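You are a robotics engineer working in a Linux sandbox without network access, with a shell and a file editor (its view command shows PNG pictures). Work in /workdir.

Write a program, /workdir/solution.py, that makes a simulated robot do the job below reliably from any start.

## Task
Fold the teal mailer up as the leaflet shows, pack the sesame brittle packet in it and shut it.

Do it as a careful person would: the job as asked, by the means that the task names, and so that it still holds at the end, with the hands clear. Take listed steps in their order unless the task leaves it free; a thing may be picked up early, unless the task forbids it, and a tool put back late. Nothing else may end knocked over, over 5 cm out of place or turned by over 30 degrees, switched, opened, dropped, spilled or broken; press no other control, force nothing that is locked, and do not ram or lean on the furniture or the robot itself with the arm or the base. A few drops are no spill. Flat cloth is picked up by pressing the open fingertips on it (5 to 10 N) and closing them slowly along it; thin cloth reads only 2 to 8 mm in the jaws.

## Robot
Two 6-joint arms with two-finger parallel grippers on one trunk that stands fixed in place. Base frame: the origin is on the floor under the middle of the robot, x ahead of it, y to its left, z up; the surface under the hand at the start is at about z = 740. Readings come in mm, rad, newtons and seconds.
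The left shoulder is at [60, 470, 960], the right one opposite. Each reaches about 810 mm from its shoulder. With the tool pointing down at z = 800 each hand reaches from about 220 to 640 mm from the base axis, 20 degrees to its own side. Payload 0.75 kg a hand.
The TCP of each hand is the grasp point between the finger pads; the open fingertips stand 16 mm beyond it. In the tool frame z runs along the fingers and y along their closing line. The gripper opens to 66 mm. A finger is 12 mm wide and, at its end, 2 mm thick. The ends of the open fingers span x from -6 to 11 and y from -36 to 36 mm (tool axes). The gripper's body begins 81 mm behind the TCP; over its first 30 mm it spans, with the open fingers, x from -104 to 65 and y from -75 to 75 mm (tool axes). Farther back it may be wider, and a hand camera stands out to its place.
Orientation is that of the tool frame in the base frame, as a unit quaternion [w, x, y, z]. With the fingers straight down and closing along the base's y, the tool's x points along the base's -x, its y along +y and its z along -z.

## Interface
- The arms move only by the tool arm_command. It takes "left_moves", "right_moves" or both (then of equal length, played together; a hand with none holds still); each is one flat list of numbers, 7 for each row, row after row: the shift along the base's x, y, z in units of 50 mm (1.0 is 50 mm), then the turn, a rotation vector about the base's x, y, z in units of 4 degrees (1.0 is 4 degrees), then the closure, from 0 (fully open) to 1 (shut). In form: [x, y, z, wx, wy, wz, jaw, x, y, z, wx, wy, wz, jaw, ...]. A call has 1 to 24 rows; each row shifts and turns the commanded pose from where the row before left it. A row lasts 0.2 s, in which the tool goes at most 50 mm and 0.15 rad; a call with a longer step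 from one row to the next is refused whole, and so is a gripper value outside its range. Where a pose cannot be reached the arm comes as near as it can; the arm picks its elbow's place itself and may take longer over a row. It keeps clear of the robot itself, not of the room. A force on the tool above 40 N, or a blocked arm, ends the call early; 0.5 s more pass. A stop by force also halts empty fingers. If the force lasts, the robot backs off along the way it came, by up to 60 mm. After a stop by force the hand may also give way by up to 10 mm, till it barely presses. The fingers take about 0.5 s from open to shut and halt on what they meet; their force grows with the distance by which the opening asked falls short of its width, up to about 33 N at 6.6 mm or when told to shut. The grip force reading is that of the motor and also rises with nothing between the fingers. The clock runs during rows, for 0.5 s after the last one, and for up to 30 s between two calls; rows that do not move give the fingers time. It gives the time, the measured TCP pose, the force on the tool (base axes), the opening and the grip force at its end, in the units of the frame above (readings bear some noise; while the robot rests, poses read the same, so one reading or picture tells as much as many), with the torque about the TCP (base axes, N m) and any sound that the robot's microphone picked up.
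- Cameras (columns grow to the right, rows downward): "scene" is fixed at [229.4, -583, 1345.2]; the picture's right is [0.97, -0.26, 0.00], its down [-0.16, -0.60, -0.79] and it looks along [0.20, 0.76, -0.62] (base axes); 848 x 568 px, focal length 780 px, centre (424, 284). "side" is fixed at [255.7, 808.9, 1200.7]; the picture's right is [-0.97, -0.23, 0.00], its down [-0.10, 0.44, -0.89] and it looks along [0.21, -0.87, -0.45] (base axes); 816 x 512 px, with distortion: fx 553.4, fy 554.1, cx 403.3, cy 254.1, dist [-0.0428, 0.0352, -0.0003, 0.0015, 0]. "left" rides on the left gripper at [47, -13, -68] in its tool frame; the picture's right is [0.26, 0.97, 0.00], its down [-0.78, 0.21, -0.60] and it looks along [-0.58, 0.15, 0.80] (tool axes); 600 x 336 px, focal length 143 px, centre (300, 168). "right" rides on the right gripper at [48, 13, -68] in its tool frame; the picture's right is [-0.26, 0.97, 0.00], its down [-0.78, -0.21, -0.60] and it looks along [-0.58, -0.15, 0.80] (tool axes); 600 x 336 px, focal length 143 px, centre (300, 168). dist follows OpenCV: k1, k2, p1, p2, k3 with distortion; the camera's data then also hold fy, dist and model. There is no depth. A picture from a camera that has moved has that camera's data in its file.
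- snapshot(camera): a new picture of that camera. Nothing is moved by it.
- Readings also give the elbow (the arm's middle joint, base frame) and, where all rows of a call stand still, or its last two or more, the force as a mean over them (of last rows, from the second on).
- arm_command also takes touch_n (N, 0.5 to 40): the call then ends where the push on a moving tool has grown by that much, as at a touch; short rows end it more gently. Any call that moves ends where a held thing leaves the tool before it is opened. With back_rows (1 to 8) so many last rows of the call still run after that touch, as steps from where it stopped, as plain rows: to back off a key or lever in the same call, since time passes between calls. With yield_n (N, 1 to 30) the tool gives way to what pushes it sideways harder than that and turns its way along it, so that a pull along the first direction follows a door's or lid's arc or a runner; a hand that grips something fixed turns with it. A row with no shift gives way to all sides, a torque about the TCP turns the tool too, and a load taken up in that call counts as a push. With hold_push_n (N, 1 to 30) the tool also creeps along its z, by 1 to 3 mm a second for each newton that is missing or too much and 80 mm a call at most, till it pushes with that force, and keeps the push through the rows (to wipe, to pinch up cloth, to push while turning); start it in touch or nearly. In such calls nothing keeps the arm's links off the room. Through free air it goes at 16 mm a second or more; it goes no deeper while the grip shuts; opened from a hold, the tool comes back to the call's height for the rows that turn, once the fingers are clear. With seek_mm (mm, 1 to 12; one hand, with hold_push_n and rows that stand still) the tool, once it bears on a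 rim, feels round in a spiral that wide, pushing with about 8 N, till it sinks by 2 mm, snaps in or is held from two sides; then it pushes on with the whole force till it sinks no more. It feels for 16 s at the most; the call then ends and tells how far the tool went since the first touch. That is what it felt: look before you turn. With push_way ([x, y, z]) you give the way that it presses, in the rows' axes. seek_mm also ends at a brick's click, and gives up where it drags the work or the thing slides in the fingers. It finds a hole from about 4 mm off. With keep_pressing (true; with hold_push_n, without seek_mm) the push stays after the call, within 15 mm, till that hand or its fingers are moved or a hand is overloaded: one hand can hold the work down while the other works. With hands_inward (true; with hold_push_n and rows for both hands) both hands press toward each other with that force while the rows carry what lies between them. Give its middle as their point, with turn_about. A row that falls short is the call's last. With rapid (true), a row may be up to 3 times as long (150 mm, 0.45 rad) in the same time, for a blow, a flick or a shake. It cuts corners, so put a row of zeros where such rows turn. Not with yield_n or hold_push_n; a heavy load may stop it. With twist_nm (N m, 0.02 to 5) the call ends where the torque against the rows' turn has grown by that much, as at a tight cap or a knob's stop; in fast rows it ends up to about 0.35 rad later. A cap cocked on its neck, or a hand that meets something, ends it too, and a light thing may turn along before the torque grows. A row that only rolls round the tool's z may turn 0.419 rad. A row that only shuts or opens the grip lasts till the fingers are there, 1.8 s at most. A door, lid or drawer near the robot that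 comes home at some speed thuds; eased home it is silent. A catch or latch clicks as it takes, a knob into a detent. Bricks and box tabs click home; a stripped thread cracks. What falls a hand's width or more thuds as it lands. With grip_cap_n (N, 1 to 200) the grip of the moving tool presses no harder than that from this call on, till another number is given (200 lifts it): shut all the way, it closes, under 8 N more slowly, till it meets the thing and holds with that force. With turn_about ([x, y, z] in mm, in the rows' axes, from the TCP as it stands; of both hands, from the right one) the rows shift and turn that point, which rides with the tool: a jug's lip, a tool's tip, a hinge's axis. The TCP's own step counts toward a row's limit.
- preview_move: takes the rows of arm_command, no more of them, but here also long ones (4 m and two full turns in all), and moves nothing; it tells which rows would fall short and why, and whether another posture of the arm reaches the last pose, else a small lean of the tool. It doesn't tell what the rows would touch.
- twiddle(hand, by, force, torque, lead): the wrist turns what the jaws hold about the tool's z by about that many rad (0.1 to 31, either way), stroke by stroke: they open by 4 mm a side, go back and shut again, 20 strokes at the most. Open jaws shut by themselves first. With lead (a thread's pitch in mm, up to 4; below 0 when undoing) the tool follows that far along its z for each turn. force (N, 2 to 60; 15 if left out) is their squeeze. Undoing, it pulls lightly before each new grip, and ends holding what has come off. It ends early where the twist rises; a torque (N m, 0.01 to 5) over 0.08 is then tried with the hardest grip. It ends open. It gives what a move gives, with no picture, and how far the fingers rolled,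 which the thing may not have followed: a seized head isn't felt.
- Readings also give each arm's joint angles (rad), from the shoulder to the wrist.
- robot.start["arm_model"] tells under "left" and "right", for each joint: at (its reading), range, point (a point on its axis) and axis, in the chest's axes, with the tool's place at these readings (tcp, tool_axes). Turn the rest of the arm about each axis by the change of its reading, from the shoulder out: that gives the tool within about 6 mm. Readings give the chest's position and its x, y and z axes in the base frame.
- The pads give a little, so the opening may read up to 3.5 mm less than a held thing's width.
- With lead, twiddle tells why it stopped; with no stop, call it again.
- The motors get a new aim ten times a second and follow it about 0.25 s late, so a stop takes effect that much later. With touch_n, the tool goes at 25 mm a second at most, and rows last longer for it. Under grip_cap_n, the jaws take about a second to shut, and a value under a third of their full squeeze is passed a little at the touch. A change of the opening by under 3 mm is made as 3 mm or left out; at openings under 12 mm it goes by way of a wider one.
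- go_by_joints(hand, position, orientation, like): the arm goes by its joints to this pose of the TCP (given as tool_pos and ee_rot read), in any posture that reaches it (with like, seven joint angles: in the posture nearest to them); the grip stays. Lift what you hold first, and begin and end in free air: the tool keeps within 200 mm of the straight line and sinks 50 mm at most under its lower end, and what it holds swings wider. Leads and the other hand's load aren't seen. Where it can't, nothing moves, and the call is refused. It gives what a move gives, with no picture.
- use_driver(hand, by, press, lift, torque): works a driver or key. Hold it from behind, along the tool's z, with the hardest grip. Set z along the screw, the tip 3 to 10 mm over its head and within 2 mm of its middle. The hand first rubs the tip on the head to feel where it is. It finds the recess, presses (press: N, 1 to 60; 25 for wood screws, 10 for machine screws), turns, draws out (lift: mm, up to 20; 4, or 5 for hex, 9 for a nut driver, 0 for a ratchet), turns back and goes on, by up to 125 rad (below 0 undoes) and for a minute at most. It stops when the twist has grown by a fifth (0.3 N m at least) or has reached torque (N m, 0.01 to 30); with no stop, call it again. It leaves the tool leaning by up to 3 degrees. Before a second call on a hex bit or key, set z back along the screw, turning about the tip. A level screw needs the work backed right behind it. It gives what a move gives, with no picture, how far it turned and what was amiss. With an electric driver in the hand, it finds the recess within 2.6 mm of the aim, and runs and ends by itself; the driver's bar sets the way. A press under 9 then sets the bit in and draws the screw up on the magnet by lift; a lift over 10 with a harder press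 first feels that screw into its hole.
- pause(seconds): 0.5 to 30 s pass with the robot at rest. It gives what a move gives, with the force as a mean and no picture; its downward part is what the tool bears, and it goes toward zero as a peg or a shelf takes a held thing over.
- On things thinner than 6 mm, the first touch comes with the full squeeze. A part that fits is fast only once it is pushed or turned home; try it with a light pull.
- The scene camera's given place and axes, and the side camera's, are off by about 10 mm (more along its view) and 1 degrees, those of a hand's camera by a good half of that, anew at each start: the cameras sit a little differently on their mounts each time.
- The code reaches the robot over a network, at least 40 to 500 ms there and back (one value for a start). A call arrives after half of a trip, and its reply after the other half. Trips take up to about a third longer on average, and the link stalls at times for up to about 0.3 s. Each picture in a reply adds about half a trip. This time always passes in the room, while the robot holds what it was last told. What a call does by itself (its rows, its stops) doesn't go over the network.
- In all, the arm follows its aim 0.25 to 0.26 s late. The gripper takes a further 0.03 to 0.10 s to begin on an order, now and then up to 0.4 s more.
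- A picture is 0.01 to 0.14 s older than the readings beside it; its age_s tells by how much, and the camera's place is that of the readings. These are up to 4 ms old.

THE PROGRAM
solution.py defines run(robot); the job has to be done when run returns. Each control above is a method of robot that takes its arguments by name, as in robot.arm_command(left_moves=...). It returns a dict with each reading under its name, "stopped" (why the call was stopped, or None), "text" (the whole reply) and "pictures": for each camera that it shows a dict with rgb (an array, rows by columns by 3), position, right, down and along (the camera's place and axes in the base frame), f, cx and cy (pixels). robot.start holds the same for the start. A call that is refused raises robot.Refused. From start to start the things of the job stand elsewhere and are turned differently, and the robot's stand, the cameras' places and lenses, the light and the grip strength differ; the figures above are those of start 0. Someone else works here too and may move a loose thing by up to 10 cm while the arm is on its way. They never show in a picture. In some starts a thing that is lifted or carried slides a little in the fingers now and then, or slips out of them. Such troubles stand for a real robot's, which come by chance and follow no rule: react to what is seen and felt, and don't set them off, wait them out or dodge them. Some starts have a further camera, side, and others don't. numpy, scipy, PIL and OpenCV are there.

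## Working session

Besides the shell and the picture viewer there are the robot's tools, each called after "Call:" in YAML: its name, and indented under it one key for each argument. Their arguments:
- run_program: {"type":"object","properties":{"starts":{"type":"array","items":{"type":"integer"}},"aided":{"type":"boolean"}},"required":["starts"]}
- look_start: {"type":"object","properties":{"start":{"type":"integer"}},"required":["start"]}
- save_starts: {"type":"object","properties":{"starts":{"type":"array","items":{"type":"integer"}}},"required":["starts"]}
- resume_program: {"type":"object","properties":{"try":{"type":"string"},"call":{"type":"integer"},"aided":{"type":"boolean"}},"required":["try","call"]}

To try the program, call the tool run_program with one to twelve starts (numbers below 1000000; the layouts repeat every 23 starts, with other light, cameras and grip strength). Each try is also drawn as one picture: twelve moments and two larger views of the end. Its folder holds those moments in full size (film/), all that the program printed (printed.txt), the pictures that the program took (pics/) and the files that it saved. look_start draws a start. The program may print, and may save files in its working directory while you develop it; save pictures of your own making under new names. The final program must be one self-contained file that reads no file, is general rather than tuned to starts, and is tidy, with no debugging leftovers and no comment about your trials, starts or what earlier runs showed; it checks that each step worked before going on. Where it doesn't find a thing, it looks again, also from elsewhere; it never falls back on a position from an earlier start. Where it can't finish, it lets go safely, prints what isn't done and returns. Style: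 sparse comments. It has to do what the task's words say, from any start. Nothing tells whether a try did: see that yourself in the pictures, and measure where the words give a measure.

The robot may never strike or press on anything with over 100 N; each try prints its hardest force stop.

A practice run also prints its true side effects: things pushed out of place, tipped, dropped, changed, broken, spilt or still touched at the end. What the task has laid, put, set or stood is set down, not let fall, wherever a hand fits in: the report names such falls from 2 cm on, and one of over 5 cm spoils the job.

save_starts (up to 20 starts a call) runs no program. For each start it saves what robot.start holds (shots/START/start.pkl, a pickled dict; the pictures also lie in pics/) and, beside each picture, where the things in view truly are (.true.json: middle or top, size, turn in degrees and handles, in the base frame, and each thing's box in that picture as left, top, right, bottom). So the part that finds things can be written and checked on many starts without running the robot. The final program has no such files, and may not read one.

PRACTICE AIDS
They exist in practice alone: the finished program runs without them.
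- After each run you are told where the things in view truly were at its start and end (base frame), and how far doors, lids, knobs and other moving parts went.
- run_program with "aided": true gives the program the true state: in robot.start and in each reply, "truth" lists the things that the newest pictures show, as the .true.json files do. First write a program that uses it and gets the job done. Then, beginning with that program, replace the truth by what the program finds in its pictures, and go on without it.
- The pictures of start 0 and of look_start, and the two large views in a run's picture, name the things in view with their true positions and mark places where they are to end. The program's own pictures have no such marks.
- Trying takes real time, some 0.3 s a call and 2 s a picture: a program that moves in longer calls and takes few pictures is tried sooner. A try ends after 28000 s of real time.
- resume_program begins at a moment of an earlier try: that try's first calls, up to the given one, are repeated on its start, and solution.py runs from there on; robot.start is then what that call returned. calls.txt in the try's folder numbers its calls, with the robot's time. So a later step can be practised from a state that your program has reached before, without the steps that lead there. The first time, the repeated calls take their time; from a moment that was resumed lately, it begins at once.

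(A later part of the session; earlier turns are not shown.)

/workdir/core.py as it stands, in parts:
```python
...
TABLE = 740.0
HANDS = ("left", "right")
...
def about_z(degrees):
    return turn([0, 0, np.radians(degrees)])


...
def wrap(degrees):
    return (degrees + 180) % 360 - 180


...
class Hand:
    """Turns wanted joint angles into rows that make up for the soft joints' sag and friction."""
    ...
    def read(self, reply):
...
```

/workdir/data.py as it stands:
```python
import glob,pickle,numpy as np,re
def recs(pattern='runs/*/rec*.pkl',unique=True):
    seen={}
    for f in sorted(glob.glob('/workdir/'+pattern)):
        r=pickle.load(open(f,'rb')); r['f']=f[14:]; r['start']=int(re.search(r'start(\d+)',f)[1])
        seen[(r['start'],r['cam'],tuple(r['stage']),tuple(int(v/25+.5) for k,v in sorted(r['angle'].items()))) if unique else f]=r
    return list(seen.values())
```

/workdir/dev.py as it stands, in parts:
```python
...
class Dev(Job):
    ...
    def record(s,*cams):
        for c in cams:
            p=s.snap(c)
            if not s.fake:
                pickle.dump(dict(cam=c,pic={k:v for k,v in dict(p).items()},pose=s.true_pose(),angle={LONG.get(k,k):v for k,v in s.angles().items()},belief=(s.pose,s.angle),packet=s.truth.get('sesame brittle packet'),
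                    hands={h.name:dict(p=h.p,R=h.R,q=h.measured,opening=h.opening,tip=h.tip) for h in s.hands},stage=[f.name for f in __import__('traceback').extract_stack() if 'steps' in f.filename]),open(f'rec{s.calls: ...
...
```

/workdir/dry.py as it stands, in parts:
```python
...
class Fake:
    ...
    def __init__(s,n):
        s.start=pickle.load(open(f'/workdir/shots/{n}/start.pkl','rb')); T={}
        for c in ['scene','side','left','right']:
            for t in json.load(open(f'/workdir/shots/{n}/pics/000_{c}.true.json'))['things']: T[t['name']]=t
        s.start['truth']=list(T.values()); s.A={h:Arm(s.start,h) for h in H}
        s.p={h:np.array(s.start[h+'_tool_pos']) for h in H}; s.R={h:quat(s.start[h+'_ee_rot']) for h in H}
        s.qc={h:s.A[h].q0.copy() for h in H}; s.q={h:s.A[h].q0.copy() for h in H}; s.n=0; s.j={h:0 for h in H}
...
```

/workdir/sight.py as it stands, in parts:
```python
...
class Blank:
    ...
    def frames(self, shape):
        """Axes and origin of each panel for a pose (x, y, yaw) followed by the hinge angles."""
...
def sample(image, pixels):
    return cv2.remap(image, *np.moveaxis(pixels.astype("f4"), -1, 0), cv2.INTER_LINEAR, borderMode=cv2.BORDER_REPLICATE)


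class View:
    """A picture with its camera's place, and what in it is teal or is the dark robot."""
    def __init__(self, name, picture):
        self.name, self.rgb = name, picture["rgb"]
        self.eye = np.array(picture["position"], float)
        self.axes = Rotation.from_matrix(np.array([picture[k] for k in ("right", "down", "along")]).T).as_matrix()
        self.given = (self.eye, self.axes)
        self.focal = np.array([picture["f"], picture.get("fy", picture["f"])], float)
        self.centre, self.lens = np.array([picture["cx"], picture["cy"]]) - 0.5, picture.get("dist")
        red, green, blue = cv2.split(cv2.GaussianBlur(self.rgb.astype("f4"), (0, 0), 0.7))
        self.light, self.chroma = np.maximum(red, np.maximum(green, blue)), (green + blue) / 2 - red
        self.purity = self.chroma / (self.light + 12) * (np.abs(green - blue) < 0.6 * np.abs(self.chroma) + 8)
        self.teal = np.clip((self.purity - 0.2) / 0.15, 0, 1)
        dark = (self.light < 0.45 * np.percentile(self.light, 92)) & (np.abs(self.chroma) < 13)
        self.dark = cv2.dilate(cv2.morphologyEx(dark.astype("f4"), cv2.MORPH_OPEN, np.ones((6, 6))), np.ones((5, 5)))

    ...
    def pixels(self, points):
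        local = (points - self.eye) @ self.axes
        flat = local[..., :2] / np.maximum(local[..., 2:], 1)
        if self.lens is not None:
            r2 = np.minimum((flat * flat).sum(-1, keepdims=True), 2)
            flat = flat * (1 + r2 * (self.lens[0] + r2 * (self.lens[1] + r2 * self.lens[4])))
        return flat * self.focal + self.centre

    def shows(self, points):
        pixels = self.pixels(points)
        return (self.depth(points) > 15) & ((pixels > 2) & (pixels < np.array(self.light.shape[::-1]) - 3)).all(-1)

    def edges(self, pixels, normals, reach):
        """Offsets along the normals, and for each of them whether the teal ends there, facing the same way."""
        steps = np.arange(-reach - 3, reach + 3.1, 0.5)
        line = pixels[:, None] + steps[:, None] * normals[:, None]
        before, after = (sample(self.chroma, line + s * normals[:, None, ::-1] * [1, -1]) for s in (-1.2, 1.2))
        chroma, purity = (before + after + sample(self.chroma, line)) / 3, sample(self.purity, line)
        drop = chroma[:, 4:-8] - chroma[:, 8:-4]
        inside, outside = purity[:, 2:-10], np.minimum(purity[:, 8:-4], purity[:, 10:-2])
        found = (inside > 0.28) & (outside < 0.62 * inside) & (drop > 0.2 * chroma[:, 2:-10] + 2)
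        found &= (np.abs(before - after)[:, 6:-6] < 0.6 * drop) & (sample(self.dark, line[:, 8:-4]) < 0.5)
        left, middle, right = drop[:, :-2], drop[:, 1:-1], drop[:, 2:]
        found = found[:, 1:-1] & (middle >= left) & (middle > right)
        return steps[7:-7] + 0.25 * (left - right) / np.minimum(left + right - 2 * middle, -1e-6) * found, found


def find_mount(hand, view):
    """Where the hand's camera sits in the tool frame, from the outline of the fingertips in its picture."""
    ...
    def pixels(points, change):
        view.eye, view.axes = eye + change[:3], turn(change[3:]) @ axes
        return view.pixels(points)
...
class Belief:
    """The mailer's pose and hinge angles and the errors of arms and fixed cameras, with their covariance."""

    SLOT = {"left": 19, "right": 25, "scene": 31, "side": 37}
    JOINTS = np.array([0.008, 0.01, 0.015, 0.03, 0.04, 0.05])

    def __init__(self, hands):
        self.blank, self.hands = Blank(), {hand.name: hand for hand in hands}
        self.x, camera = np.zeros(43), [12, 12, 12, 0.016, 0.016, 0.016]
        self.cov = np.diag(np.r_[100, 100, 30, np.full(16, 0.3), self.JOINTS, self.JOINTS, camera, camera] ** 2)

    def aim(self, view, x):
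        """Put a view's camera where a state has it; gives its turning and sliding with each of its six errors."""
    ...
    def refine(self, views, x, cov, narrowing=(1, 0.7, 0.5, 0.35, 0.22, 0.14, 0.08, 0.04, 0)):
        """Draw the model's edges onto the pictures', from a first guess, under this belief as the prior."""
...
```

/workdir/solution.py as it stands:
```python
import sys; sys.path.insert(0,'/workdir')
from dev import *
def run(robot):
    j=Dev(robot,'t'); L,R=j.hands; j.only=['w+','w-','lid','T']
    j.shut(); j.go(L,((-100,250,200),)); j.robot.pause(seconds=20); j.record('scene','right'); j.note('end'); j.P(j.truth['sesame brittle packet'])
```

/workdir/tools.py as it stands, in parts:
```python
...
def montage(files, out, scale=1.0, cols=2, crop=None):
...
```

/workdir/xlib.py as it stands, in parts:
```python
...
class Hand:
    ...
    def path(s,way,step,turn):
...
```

View /workdir/tmp/m.png

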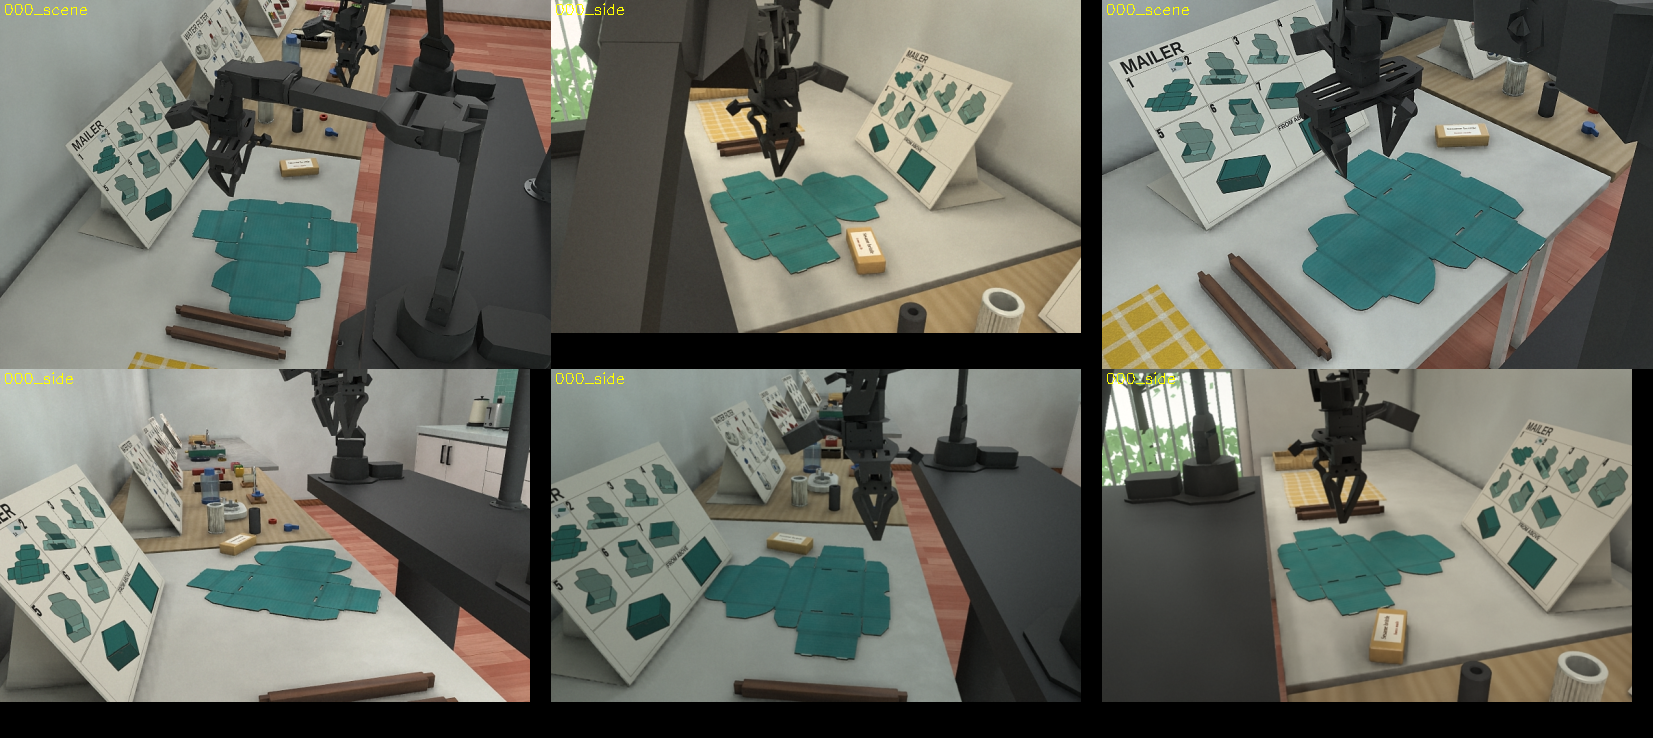

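```bash
cd /workdir && python3 - <<'EOF'
s=open('sight.py').read()
s+='''
    def search(self, views, x, reach, spin, step=10):
        """The pose near a state's at which the mailer lies best on what is teal in the pictures."""
        blank = self.blank
        R, t = (f[blank.dot_panel[::5]] for f in blank.frames(np.r_[0, 0, 0, x[3:]]))
        dots = np.einsum("nij,nj->ni", R, blank.dots[::5]) + t
        shifts = np.mgrid[-reach[0]:reach[0] + 1:step, -reach[1]:reach[1] + 1:step, :1].reshape(3, -1).T + [*x[:2], 0]
        yaws, scores = x[2] + np.arange(-spin, spin + 1, 0.7 * step), 0
        for view in views:
            self.aim(view, x)
            likely = np.pad(np.maximum(view.teal, 0.7 * view.dark), 1, constant_values=0.7)
            scores += np.array([sample(likely, view.pixels(shifts[:, None] + dots @ about_z(yaw).T) + 1).mean(1) for yaw in yaws])
        yaw, shift = np.unravel_index(scores.argmax(), scores.shape)
        return np.r_[shifts[shift, :2], wrap(yaws[yaw]), x[3:]]


def level(xs, ys, z):
    return np.stack(np.meshgrid(xs, ys, [z], indexing="ij"), -1)[:, :, 0]


def warmth(view, points):
    """How much redder than the view's greys these places look, and whether they are in plain sight."""
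    red, _, blue = np.moveaxis(sample(view.rgb, view.pixels(points)) + 6.0, -1, 0)
    return np.log(red / blue) - view.cast, view.shows(points) & (sample(view.dark, view.pixels(points)) < 0.5)
'''
open('sight.py','w').write(s)
EOF
cat > tmp/surv.py <<'EOF'
import sys; sys.path.insert(0,'/workdir')
from sight import *; from show import *; import tools,time,pickle,json
np.set_printoptions(precision=1,suppress=True,linewidth=200)
TP=np.array(json.load(open('/workdir/tmp/true_poses.json'))); TP[:,2]*=180/np.pi; out=[]
for n in list(range(23))+[42,100,523,777,1234,5001]:
    t0=time.time(); S=pickle.load(open(f'/workdir/shots/{n}/start.pkl','rb')); hands=[Hand(S,h) for h in HANDS]
    B=Belief(hands); V=[View(k,c) for k,c in S['pictures'].items()]
    for h in hands:
        v=[v for v in V if v.name==h.name][0]; h.mount=find_mount(h,v); v.joints=h.measured
    B.x[:3]=400,130,0; x=B.search(V,B.x,(190,230),180,14); x=B.search(V,x,(15,15),9,5); B.x[:3]=x[:3]; t1=time.time()
    B.cov[:3,:3]=np.diag([15,15,4])**2
    for k in (1,.25): x,cov,g,t=B.refine(V,x,B.cov*k)
    e=x[:3]-TP[n%23]; e0=B.x[:3]-TP[n%23]; e[2]=wrap(e[2]); e0[2]=wrap(e0[2])
    print(n,e0.round(),e,[int(100*np.divide(*B.refine([v],x,cov,(0,))[2:])) for v in V],(x[19:31]*1000).round().astype(int),f'{t1-t0:.1f} {time.time()-t1:.1f}')
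    for v in V: B.aim(v,x)
    out.append((n,x,cov,[(v.name,v.eye,v.axes) for v in V]))
pickle.dump(out,open('/workdir/tmp/surv.pkl','wb'))
EOF
python3 tmp/surv.py
```

```text
0 [ 4.  2. -1.] [ 5.4  2.8 -0.1] [82, 78, 83, 83] [ -3  -8  -9  -2  15  -6   0 -18 -17  73   5 -31] 0.8 0.5
1 [ -9. -20.   1.] [-4.4 -3.2 -0.1] [85, 0, 77, 81] [  3  -1  -4 -30  30  29   0   0   0   0   0   0] 0.8 0.4
2 [-9. 15.  2.] [-0.   1.1 -0.3] [85, 89, 85, 83] [  0  -6  -9  -8 -13 -18  -2  -1  -3   3  30  59] 0.8 0.5
3 [ 8.  5. -1.] [ 5.   3.1 -0.4] [89, 79, 80, 89] [-15  -7  -9  34  10  -2  -5 -11  -5  33  13  68] 0.8 0.5
4 [ 4.  4. -2.] [-0.1 -5.4 -0.2] [84, 86, 84, 86] [ -7  -7 -10  55  19  17   2  -4  -1 -63  26 -65] 0.7 0.5
5 [-5. -9.  1.] [ 1.4 -1.3  0.4] [82, 78, 82, 75] [  4   3   1 -39   6  -6   9   0  -1 -55   6 -18] 0.8 0.6
6 [-2. -7.  2.] [3.5 0.1 0.4] [83, 80, 82, 87] [ -1  -2  -1 -35   8  -7   2  -3  -2  -4 -39  25] 0.8 0.5
7 [11. -6.  3.] [ 2.3 -0.4  0.1] [83, 79, 84, 86] [ -8  -5 -10  20  17  49  -3 -14 -11  22   4 -13] 0.8 0.5
8 [5. 6. 2.] [-0.6  1.5  0. ] [86, 87, 84, 73] [ -8 -13 -11  49  22  36  -9 -12  -4  31  24  11] 0.9 0.6
9 [ 2. -4. -0.] [-4.8 -5.5  0.1] [93, 0, 84, 82] [  2   2  -4   2  48 -18   0   0   0   0   0   0] 0.9 0.4
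10 [-5.  9. -1.] [-0.9 -3.   0.1] [81, 74, 81, 80] [ -4  -6  -8  36  30 -24   0  -9  -5 -10  31  33] 0.9 0.5
11 [ 1. -1. -1.] [ 3.  -1.6 -0.1] [85, 82, 84, 79] [ -2  -6  -6  -6  10   7  -1  -6  -3 -21  23 -13] 0.9 0.5
12 [-8. -1.  1.] [ 6.8 -1.1  0.4] [83, 88, 88, 82] [  1  -4  -6 -16  -5  14  -4  -8  -8   1   1  41] 0.8 0.5
13 [-1. -6.  1.] [-2.9  3.8  0.3] [80, 79, 77, 89] [  0  -6  -2 -35  34   6  -3  -4  -2  20  20  -6] 0.9 0.5
14 [22. -0.  4.] [10.3 -5.3  0.3] [87, 88, 82, 88] [ -5  -7 -12  24   1   5   5  -3  -2 -60 -35 -14] 0.9 0.5
15 [10.  5.  3.] [ 3.3  0.7 -0.4] [84, 80, 87, 78] [  2 -11  -4 -21 -18 -64 -13  -6 -12  35  63  74] 0.9 0.5
16 [ 11. -12.   3.] [5.2 0.7 0. ] [84, 87, 77, 80] [ -2  -5  -2 -21  -9   5  -8  -6   0  44  21  33] 0.9 0.5
17 [-4. -6.  2.] [3.1 6.6 0.6] [85, 85, 86, 83] [  6  -2  -2 -63  14 -32  -3  -8 -11  40   5 -13] 0.8 0.5
18 [ -5. -15.   0.] [1.2 8.5 0.1] [85, 86, 79, 87] [  5  -5   0 -51   3 -62  -2   0  -2  15  -8 -23] 0.8 0.5
19 [-1. 11.  0.] [2.4 0.2 0.2] [81, 81, 85, 76] [ -5  -8  -2  12  17 -29  -4  -6  -4  -6  10 -11] 0.8 0.5
20 [0. 3. 3.] [10.7  7.8  0.2] [85, 88, 85, 84] [  8  -5  -6 -76 -23  29  -2   2  -3 -21  -5 -34] 0.8 0.5
21 [  7. -15.   3.] [ 6.  -2.   0.2] [86, 83, 83, 83] [ -5   0  -5 -10  18 -16   3  -6   0 -32 -11   2] 0.8 0.5
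22 [-16.   7.  -2.] [ 1.1 -5.9 -0.2] [82, 0, 79, 83] [ -4  -9 -15  61   4  34   0   0   0   0   0   0] 0.7 0.4
42 [ 9. -3.  0.] [ 3.4 -0.7  0. ] [82, 86, 84, 88] [ -5  -7  -4  16  15 -36  -8  -9  -3  -4   7 -19] 0.8 0.5
100 [5. 7. 2.] [1.4 1.8 0.3] [86, 86, 80, 75] [-18 -14 -10  50  21  31 -16  -9  -4  34   4  -5] 0.8 0.5
523 [ -9. -11.   2.] [ 3.5  4.2 -0.1] [83, 87, 82, 85] [  4  -4  -4 -64  15 -45  -2  -6  -6  38   0  -4] 0.8 0.5
777 [ 0. -9.  4.] [ 5.8  4.7 -0. ] [85, 85, 73, 84] [  6  -3  -3 -57 -11 -58  -3  -2  -5   2  10 -17] 0.8 0.5
1234 [6. 6. 3.] [ 5.4  1.4 -0.2] [84, 82, 86, 82] [  4 -11  -2 -26 -20 -55 -10  -4  -4  23  42  64] 0.8 0.5
5001 [-10.  -1.  -1.] [ 0.6 -5.4 -0.2] [84, 80, 82, 78] [ -6  -9 -11  38  23 -30  -1  -8  -3 -10  33  30] 0.8 0.5
```

```bash
cd /workdir && cat > tmp/surv2.py <<'EOF'
import sys; sys.path.insert(0,'/workdir')
from sight import *; import tools,pickle,json
ims=[]
for n,x,cov,cams in pickle.load(open('/workdir/tmp/surv.pkl','rb')):
    if n not in (2,12,13,17,20,21): continue
    S=pickle.load(open(f'/workdir/shots/{n}/start.pkl','rb')); T={}
    for c in S['pictures']:
        for t in json.load(open(f'/workdir/shots/{n}/pics/000_{c}.true.json'))['things']: T[t['name']]=t
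    p=T['sesame brittle packet']
    for name,e,a in cams:
        v=View(name,S['pictures'][name]); v.eye,v.axes=e,a; v.cast=0
        P=level(np.arange(-60,60,.6),np.arange(-90,90,.6),0)[...,[1,0,2]]@about_z(p['yaw']).T+[*p['centre'][:2],766]
        im=sample(v.rgb,v.pixels(P))[...,::-1]; w,ok=warmth(v,P); g=np.repeat(np.clip(w*200+50,0,255)[...,None],3,2).astype('u1'); g[~ok]=(80,0,0)
        if name!='left': ims.append(np.hstack([im,g]))
tools.montage(ims,'/workdir/tmp/m.png',.85,3)
EOF
python3 tmp/surv2.py
```

```text
(no output)
```

View /workdir/tmp/m.png

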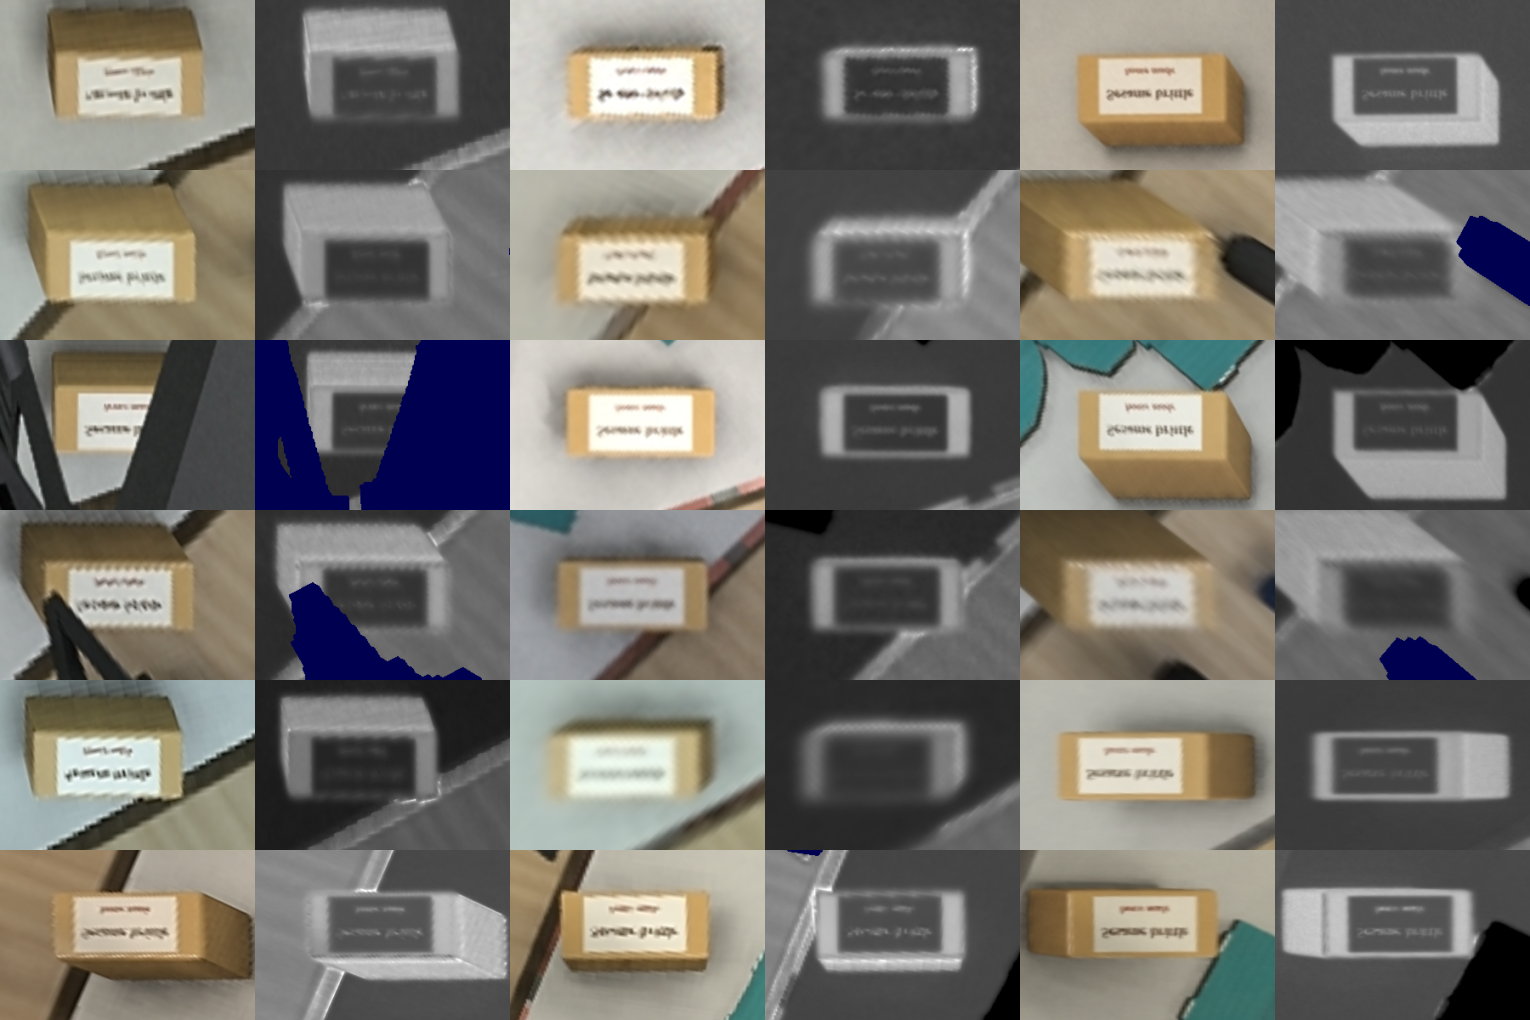

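```bash
cd /workdir && python3 - <<'EOF'
s=open('sight.py').read()
s=s[:s.index('    def search(self, views')]
s=s.replace('''        red, green, blue = cv2.split(cv2.GaussianBlur(self.rgb.astype("f4"), (0, 0), 0.7))
''','''        rgb = cv2.GaussianBlur(self.rgb.astype("f4"), (0, 0), 0.7)
        some = rgb[::4, ::4].reshape(-1, 3) + 1
        greys = np.r_[some[(some.min(1) > 0.72 * some.max(1)) & (some.max(1) > np.median(some.max(1)))], np.ones((300, 3))]
        red, green, blue = cv2.split(rgb / np.median(greys / greys[:, 1:2], axis=0).astype("f4"))
        self.warmth = np.log((red + 6) / (blue + 6))
''')
s=s.replace('''    def edges(self, pixels''','''    def scan(self, image, points, weights, poses, beyond=0):
        """For each pose of a grid, the weighted sum of an image over the points of a thing that lies so."""
        image, (shifts, yaws) = np.pad(image.astype("f4"), 1, constant_values=beyond), poses
        return np.array([sample(image, self.pixels(shifts[:, None] + points @ about_z(yaw).T) + 1) @ weights for yaw in yaws])

    def edges(self, pixels''')
s=s.replace('''    JOINTS = np.array([0.008, 0.01, 0.015, 0.03, 0.04, 0.05])''','''    JOINTS = np.array([0.007, 0.005, 0.005, 0.04, 0.025, 0.04])''')
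s=s.replace('''        self.cov = np.diag(np.r_[100''','''        self.x[19:31] = [0, -0.006, -0.006, 0, 0.014, 0] * 2
        self.cov = np.diag(np.r_[100''')
s+='''
    def search(self, views, x, reach, spin, step):
        """The pose near a state's at which the mailer lies best on what is teal in the pictures."""
        blank, poses = self.blank, pose_grid(x, reach, spin, step, 0.7 * step)
        R, t = (f[blank.dot_panel[::5]] for f in blank.frames(np.r_[0, 0, 0, x[3:]]))
        dots = np.einsum("nij,nj->ni", R, blank.dots[::5]) + t
        for view in views:
            self.aim(view, x)
        scores = sum(v.scan(np.maximum(v.teal, 0.7 * v.dark), dots, np.ones(len(dots)), poses, 0.7) for v in views)
        return np.r_[best_pose(poses, scores), x[3:]]


def pose_grid(pose, reach, spin, step, spin_step):
    shifts = np.mgrid[-reach[0]:reach[0] + 0.1:step, -reach[1]:reach[1] + 0.1:step, :1].reshape(3, -1).T
    return shifts + [*pose[:2], 0], pose[2] + np.arange(-spin, spin + 0.1, spin_step)


def best_pose(poses, scores):
    yaw, shift = np.unravel_index(scores.argmax(), scores.shape)
    return np.array([*poses[0][shift, :2], wrap(poses[1][yaw])])


def find_packet(views, near, reach, top=TABLE + 26):
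    """The packet's pose from the white label in its tan top, or None."""
    ends = [(u, v) for u in (-48, -39.5, 39.5, 48) for v in (-16, 0, 16)]
    rim = [(u, v) for u in (-30, -10, 10, 30) for v in (-22, 22)]
    label = [(u, v) for u in (-34.5, -12, 12, 34.5) for v in (-17.5, 17.5)] + [(-34.5, 0), (34.5, 0)]
    points = np.array([(u, v, top) for u, v in ends + rim + label])
    weights = np.r_[np.full(len(ends), 0.7 / len(ends)), np.full(len(rim), 0.3 / len(rim)), np.full(len(label), -1 / len(label))]
    tans = [np.clip((v.warmth - 0.25) / 0.35, 0, 1) * (1 - v.dark) for v in views]
    pose = np.array([*near[:2], 0])
    for grid in ((reach, 85, 5, 10), ((6, 6), 9, 0.75, 1)):
        poses = pose_grid(pose, *grid)
        scores = np.array([v.scan(tan, points, weights, poses) for v, tan in zip(views, tans)])
        fused = (np.maximum(scores, 0) ** 2).sum(0)
        pose = best_pose(poses, fused)
    return (pose if scores.reshape(len(views), -1)[:, fused.argmax()].max() > 0.45 else None), scores.reshape(len(views), -1)[:, fused.argmax()]


def find_corner(views, pose):
    """The grey table's near edge (x) and right end (y), where the floor and the wooden table begin."""
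    xs, ys = np.arange(150, 560, 3), np.arange(-450, pose[1] + 150, 3)
    points, grey = np.stack(np.meshgrid(xs, ys, [TABLE], indexing="ij"), -1)[:, :, 0], 0
    for view in views:
        evidence = np.where(view.dark > 0, -0.1, np.where(view.warmth < 0.2, 1, -1)).astype("f4")
        grey += sample(evidence, view.pixels(points)) * view.shows(points)
    gain = np.sign(grey)[::-1, ::-1].cumsum(0).cumsum(1)[::-1, ::-1]
    i, j = np.unravel_index(gain.argmax(), gain.shape)
    return np.array([xs[i], ys[j]], float)
'''
open('sight.py','w').write(s)
s=open('tmp/surv.py').read()
s=s.replace("    print(n,e0.round()","    if 0: print(n,e0.round()")
s=s.replace("    out.append(","""    T={}
    for c in S['pictures']:
        for t in json.load(open(f'/workdir/shots/{n}/pics/000_{c}.true.json'))['things']: T[t['name']]=t
    t2=time.time(); c=find_corner(V,x); p,sc=find_packet(V,(430,c[1]+230),(230,370)); tp=T['sesame brittle packet']; tp=np.r_[tp['centre'][:2],tp['yaw']]
    print(n,e,c,tp,None if p is None else np.r_[p[:2]-tp[:2],wrap(2*(p[2]-tp[2]))/2],(sc*100).astype(int),f'{time.time()-t2:.1f}',[t['centre'][1] for k,t in T.items() if 'holder' in k])
    P=np.stack(np.meshgrid(np.arange(760,130,-2.5),np.arange(560,-440,-2.5),[740],indexing='ij'),-1)[:,:,0]
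    A=np.array([np.where((v.shows(P)&(sample(v.dark,v.pixels(P))<.5))[...,None],sample(v.rgb,v.pixels(P)),np.nan) for v in V]); im=np.ascontiguousarray(np.nan_to_num(np.nanmedian(A,0)).astype('u1')[...,::-1])
    q=lambda a,b:(int((560-b)/2.5),int((760-a)/2.5))
    cv2.rectangle(im,q(*c),q(600,c[1]+600),(0,0,255)); cv2.putText(im,str(n),(3,18),0,.7,(0,255,255),2); ims.append(im)
    out.append(""").replace("out=[]","out=[]; ims=[]; import warnings; warnings.simplefilter('ignore')")
s+="tools.montage(ims[:23],'/workdir/tmp/m.png',1,4)\n"
open('tmp/surv.py','w').write(s)
EOF
python3 tmp/surv.py
```

```text
0 [ 5.6  6.6 -0.1] [ 240. -204.] [ 501. -177.   75.] [5.5 3.  0. ] [84 23 30 18] 1.1 []
1 [-4.7 -0.9 -0.2] [ 177. -168.] [437. -50.  79.] None [26  0 37  6] 1.1 [471.0]
2 [-1.5  0.3 -0.2] [ 234. -159.] [ 400.  -60. -159.] [-2.2 -2.5 -1. ] [34 45 29 76] 1.1 [523.0]
3 [ 4.   3.6 -0.3] [ 234. -210.] [ 413. -142.    4.] [ 1.2 -0.8 -1. ] [78 39 17 34] 1.1 [473.0]
4 [-1.2 -6.3 -0.2] [ 231. -216.] [ 357. -127.   17.] [-2. -9. -1.] [69 55 29 75] 1.1 [473.0]
5 [-0.3 -0.5  0.5] [ 186. -111.] [347. -37.   8.] [ 1.5 -3.2  1. ] [77 48  0  3] 1.1 [521.0]
6 [ 1.3 -0.9  0.5] [ 189. -111.] [ 436.   -4. -103.] [ 2.5 -2.8  0. ] [34 50 61 68] 1.1 []
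7 [2.4 0.9 0.1] [ 237. -165.] [411. -64. 131.] [ 1.8 -2.5  0. ] [29 33  1 79] 1.2 [523.0]
8 [ 0.5  1.1 -0.1] [ 186. -159.] [336. -45. 126.] [-0.2 -1.2  1. ] [60 50 21 56] 1.1 [471.0]
9 [-4.8 -4.3  0.1] [ 231. -162.] [542.   5. 164.] None [32  0  0 29] 1.2 [523.0]
10 [-0.3 -4.1  0.2] [ 150. -165.] [ 488.  -62. -145.] [ 2.  -6.5 -1. ] [26 28 26 58] 1.2 []
11 [ 1.2 -1.6 -0.1] [ 186. -213.] [ 472.  -86. -111.] [ 2.2 -4.2  0. ] [55 37 47 21] 1.2 [421.0]
12 [ 6.  -0.2  0.4] [ 240. -108.] [ 508.  -90. -131.] [ 8.2 -0.8  0. ] [48 35 47 22] 1.2 []
13 [-3.4  3.7  0.2] [ 177. -306.] [ 348. -232. -161.] [-3.  1.  0.] [27 56 33 67] 1.3 []
14 [ 7.5 -6.   0.2] [ 240. -267.] [ 337. -144.    0.] [ 8.  -9.5  1. ] [46 56 29 49] 1.2 []
15 [ 2.5  1.8 -0.3] [ 282. -156.] [ 563.  -51. -132.] [ 2.8 -0.8 -1. ] [23 41 12 60] 1.3 [523.0]
16 [3.8 1.8 0. ] [ 189. -312.] [ 472. -147.    6.] [ 3.8  0.  -1. ] [17 39 37 53] 1.2 [373.0]
17 [3.1 7.1 0.5] [ 189. -252.] [ 379. -226. -136.] [3.2 4.  0. ] [36 43 64 22] 1.2 []
18 [0.  7.9 0.2] [ 285. -249.] [ 529. -168.   61.] [1.8 4.8 0. ] [16 35 16 65] 1.4 []
19 [2.2 0.1 0.2] [ 186. -258.] [ 466. -183. -156.] [ 2.5 -3.5  1. ] [14 41 17 51] 1.3 []
20 [8.9 6.7 0.1] [ 336. -204.] [ 520. -143. -151.] [9.2 4.8 0. ] [42 12 29 57] 1.2 []
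21 [ 6.2 -1.9  0.3] [ 192. -162.] [346. -96.  68.] [ 7.5 -5.2  0. ] [47 63  0 79] 1.2 [523.0]
22 [ 1.4 -8.  -0.1] [ 189. -117.] [512.  37.   0.] [  3.  -11.2   0. ] [60  0 34 21] 1.1 [573.0]
42 [ 2.7 -0.2  0. ] [ 195. -258.] [ 466. -183. -156.] None [24 22 19 15] 1.6 []
100 [3.4 0.1 0.3] [ 189. -165.] [336. -45. 126.] [ 2.5 -3.5  1. ] [45 52  0 62] 1.3 [523.0]
523 [ 2.4  4.3 -0. ] [ 189. -258.] [ 379. -226. -136.] [1.  1.5 0. ] [ 7 51 44 79] 1.4 []
777 [ 4.9  4.5 -0. ] [ 288. -255.] [ 529. -168.   61.] [5.2 2.2 0. ] [78 17 33 25] 1.4 []
1234 [ 6.1  1.  -0.1] [ 288. -159.] [ 563.  -50. -132.] [ 6.2 -1.8  0. ] [84 32 21 24] 1.4 [523.0]
5001 [ 0.6 -7.1 -0.1] [ 189. -165.] [ 488.  -62. -145.] [ 1.2 -9.5  0. ] [46 41 41 21] 1.3 [471.0]
```

View /workdir/tmp/m.png

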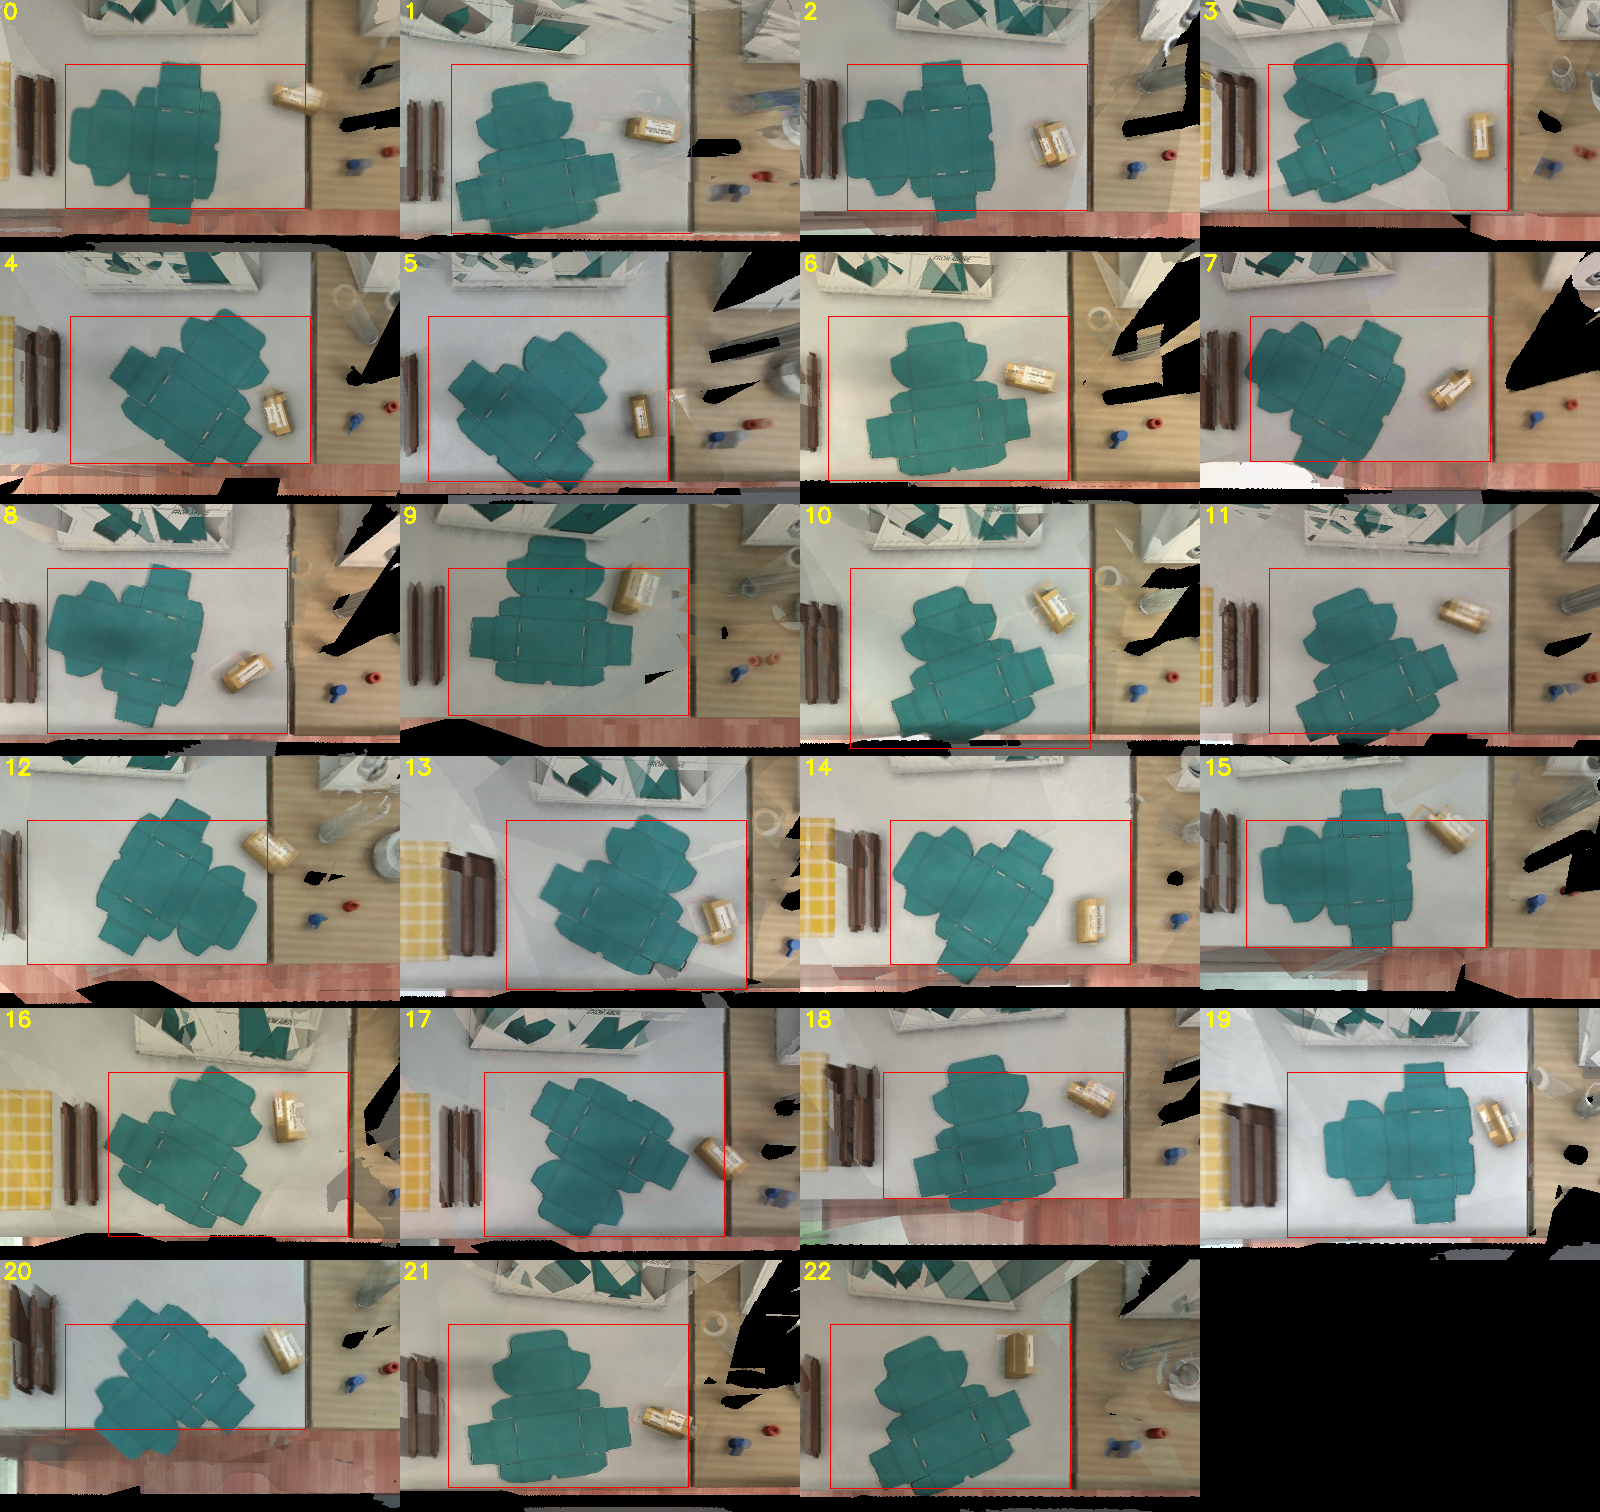

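```bash
cd /workdir && python3 -c "
from data import *
R=recs(); last={}
for i in [6,7,14,16,17,18,20,21,22,24,25,26,31,32,33,34,37,43,45,47,49,50,53,54,55,56,57,58,59,60,61,63,64,65,68,69,71]:
    r=R[i]; a=r['angle']; print(i,(r['stage']+[''])[0][:9],r['pose'].astype(int),' '.join(f'{k}={v:.0f}' for k,v in a.items() if abs(v-last.get(k,0))>1.4)); last.update({k:v for k,v in a.items() if abs(v-last.get(k,0))>1.4})
"; grep -h "click" runs/04[4-9]*/log.txt | cut -c1-150 | tail -5; cat runs/040*/solution.py | tail -12
```

```text
6 crease_fr [382  50 -36] 
7 crease_fr [382  50 -36] 
14  [371  38 -36] lid=7 front=25
16 raise_fro [369  40 -36] 
17  [368  42 -36] front=82
18 raise_bac [368  42 -36] 
20 overfold_ [368  42 -36] bear-=-31 lid=10 back=149 bear+=-31
21 overfold_ [372  47 -34] bear-=-62 lid=-32 back=157 bear+=-62
22  [381  40 -89] bear-=-34 lid=-28 back=88 bear+=-34
24 clamp [381  40 -89] 
25 fold_ear [379  40 -89] front=89
26 fold_ear [379  41 -89] fear+=96
31  [379  41 -89] back=81 bear+=89 front=82
32 clamp [379  41 -89] 
33 fold_ear [374  42 -88] front=88
34 fold_ear [374  42 -88] fear-=91
37  [375  40 -90] bear-=84
43 seat_ear [375  40 -90] 
45 raise_sid [373  41 -88] back=88
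47  [371  42 -87] bear-=90 outer-=90 top-=81 inner-=98 fear-=90
49 raise_sid [374  42 -87] 
50  [373  44 -87] front=90 outer+=47 top+=25 inner+=2
53 clamp [366   6 -89] lid=-29 fear+=90 outer+=90 top+=82 inner+=97
54 hold_lid [368   6 -90] 
55 fold_wing [366   5 -89] lid=6 back=91
56  [365   2 -89] wing-=93 lid=-4
57 hold_lid [365   2 -89] 
58 fold_wing [364   4 -90] lid=6
59  [361   9 -91] lid=-13 wing+=91
60 clamp [361   9 -91] 
61  [361   9 -91] lid=-78 back=89 tuck=57
63  [360   9 -91] lid=-44
64 clamp [360   9 -91] 
65 raise_lid [376 -15 -14] 
68  [376 -17 -15] lid=-3 back=91 tuck=54
69 shut [376 -17 -15] 
71  [371 -24 -15] lid=92 tuck=88
  > 223 ['heard: click, click']
  > 212 ['heard: click, click']
  > 247 ['heard: click, click']
    p=j.truth['sesame brittle packet']
    j.shift_packet(R,(*p['centre'][:2],p['yaw']),(500,-250,-154),lean=5)
    goal=np.array([378,50,-38.])
    for k in range(3):
        d=goal-j.pose
        if np.abs(d/[10,10,4]).max()<1: break
        j.drag({L:((-45,165),(-10,15,200)),R:((70,-50),(-12,-25,200))},j.pose+1.25*d)
        j.record('scene'); j.sync(goal); j.note('drag')
    j.leave(L); j.leave(R); j.go(L,((0,200,130),)); j.ck('a')
    j.crease_front(); j.record('scene'); j.sync(); j.note('creased'); j.ck('b'); assert j.fake or j.angle['front']>15
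    j.raise_front(); j.record('scene'); j.sync(front=85); j.note('front'); j.ck('c'); assert j.angle['front']>65
    j.raise_back(); j.ck('d'); j.overfold_back(); j.record('scene'); j.sync(back=88,lid=-25); j.note('back'); j.ck('e')
```

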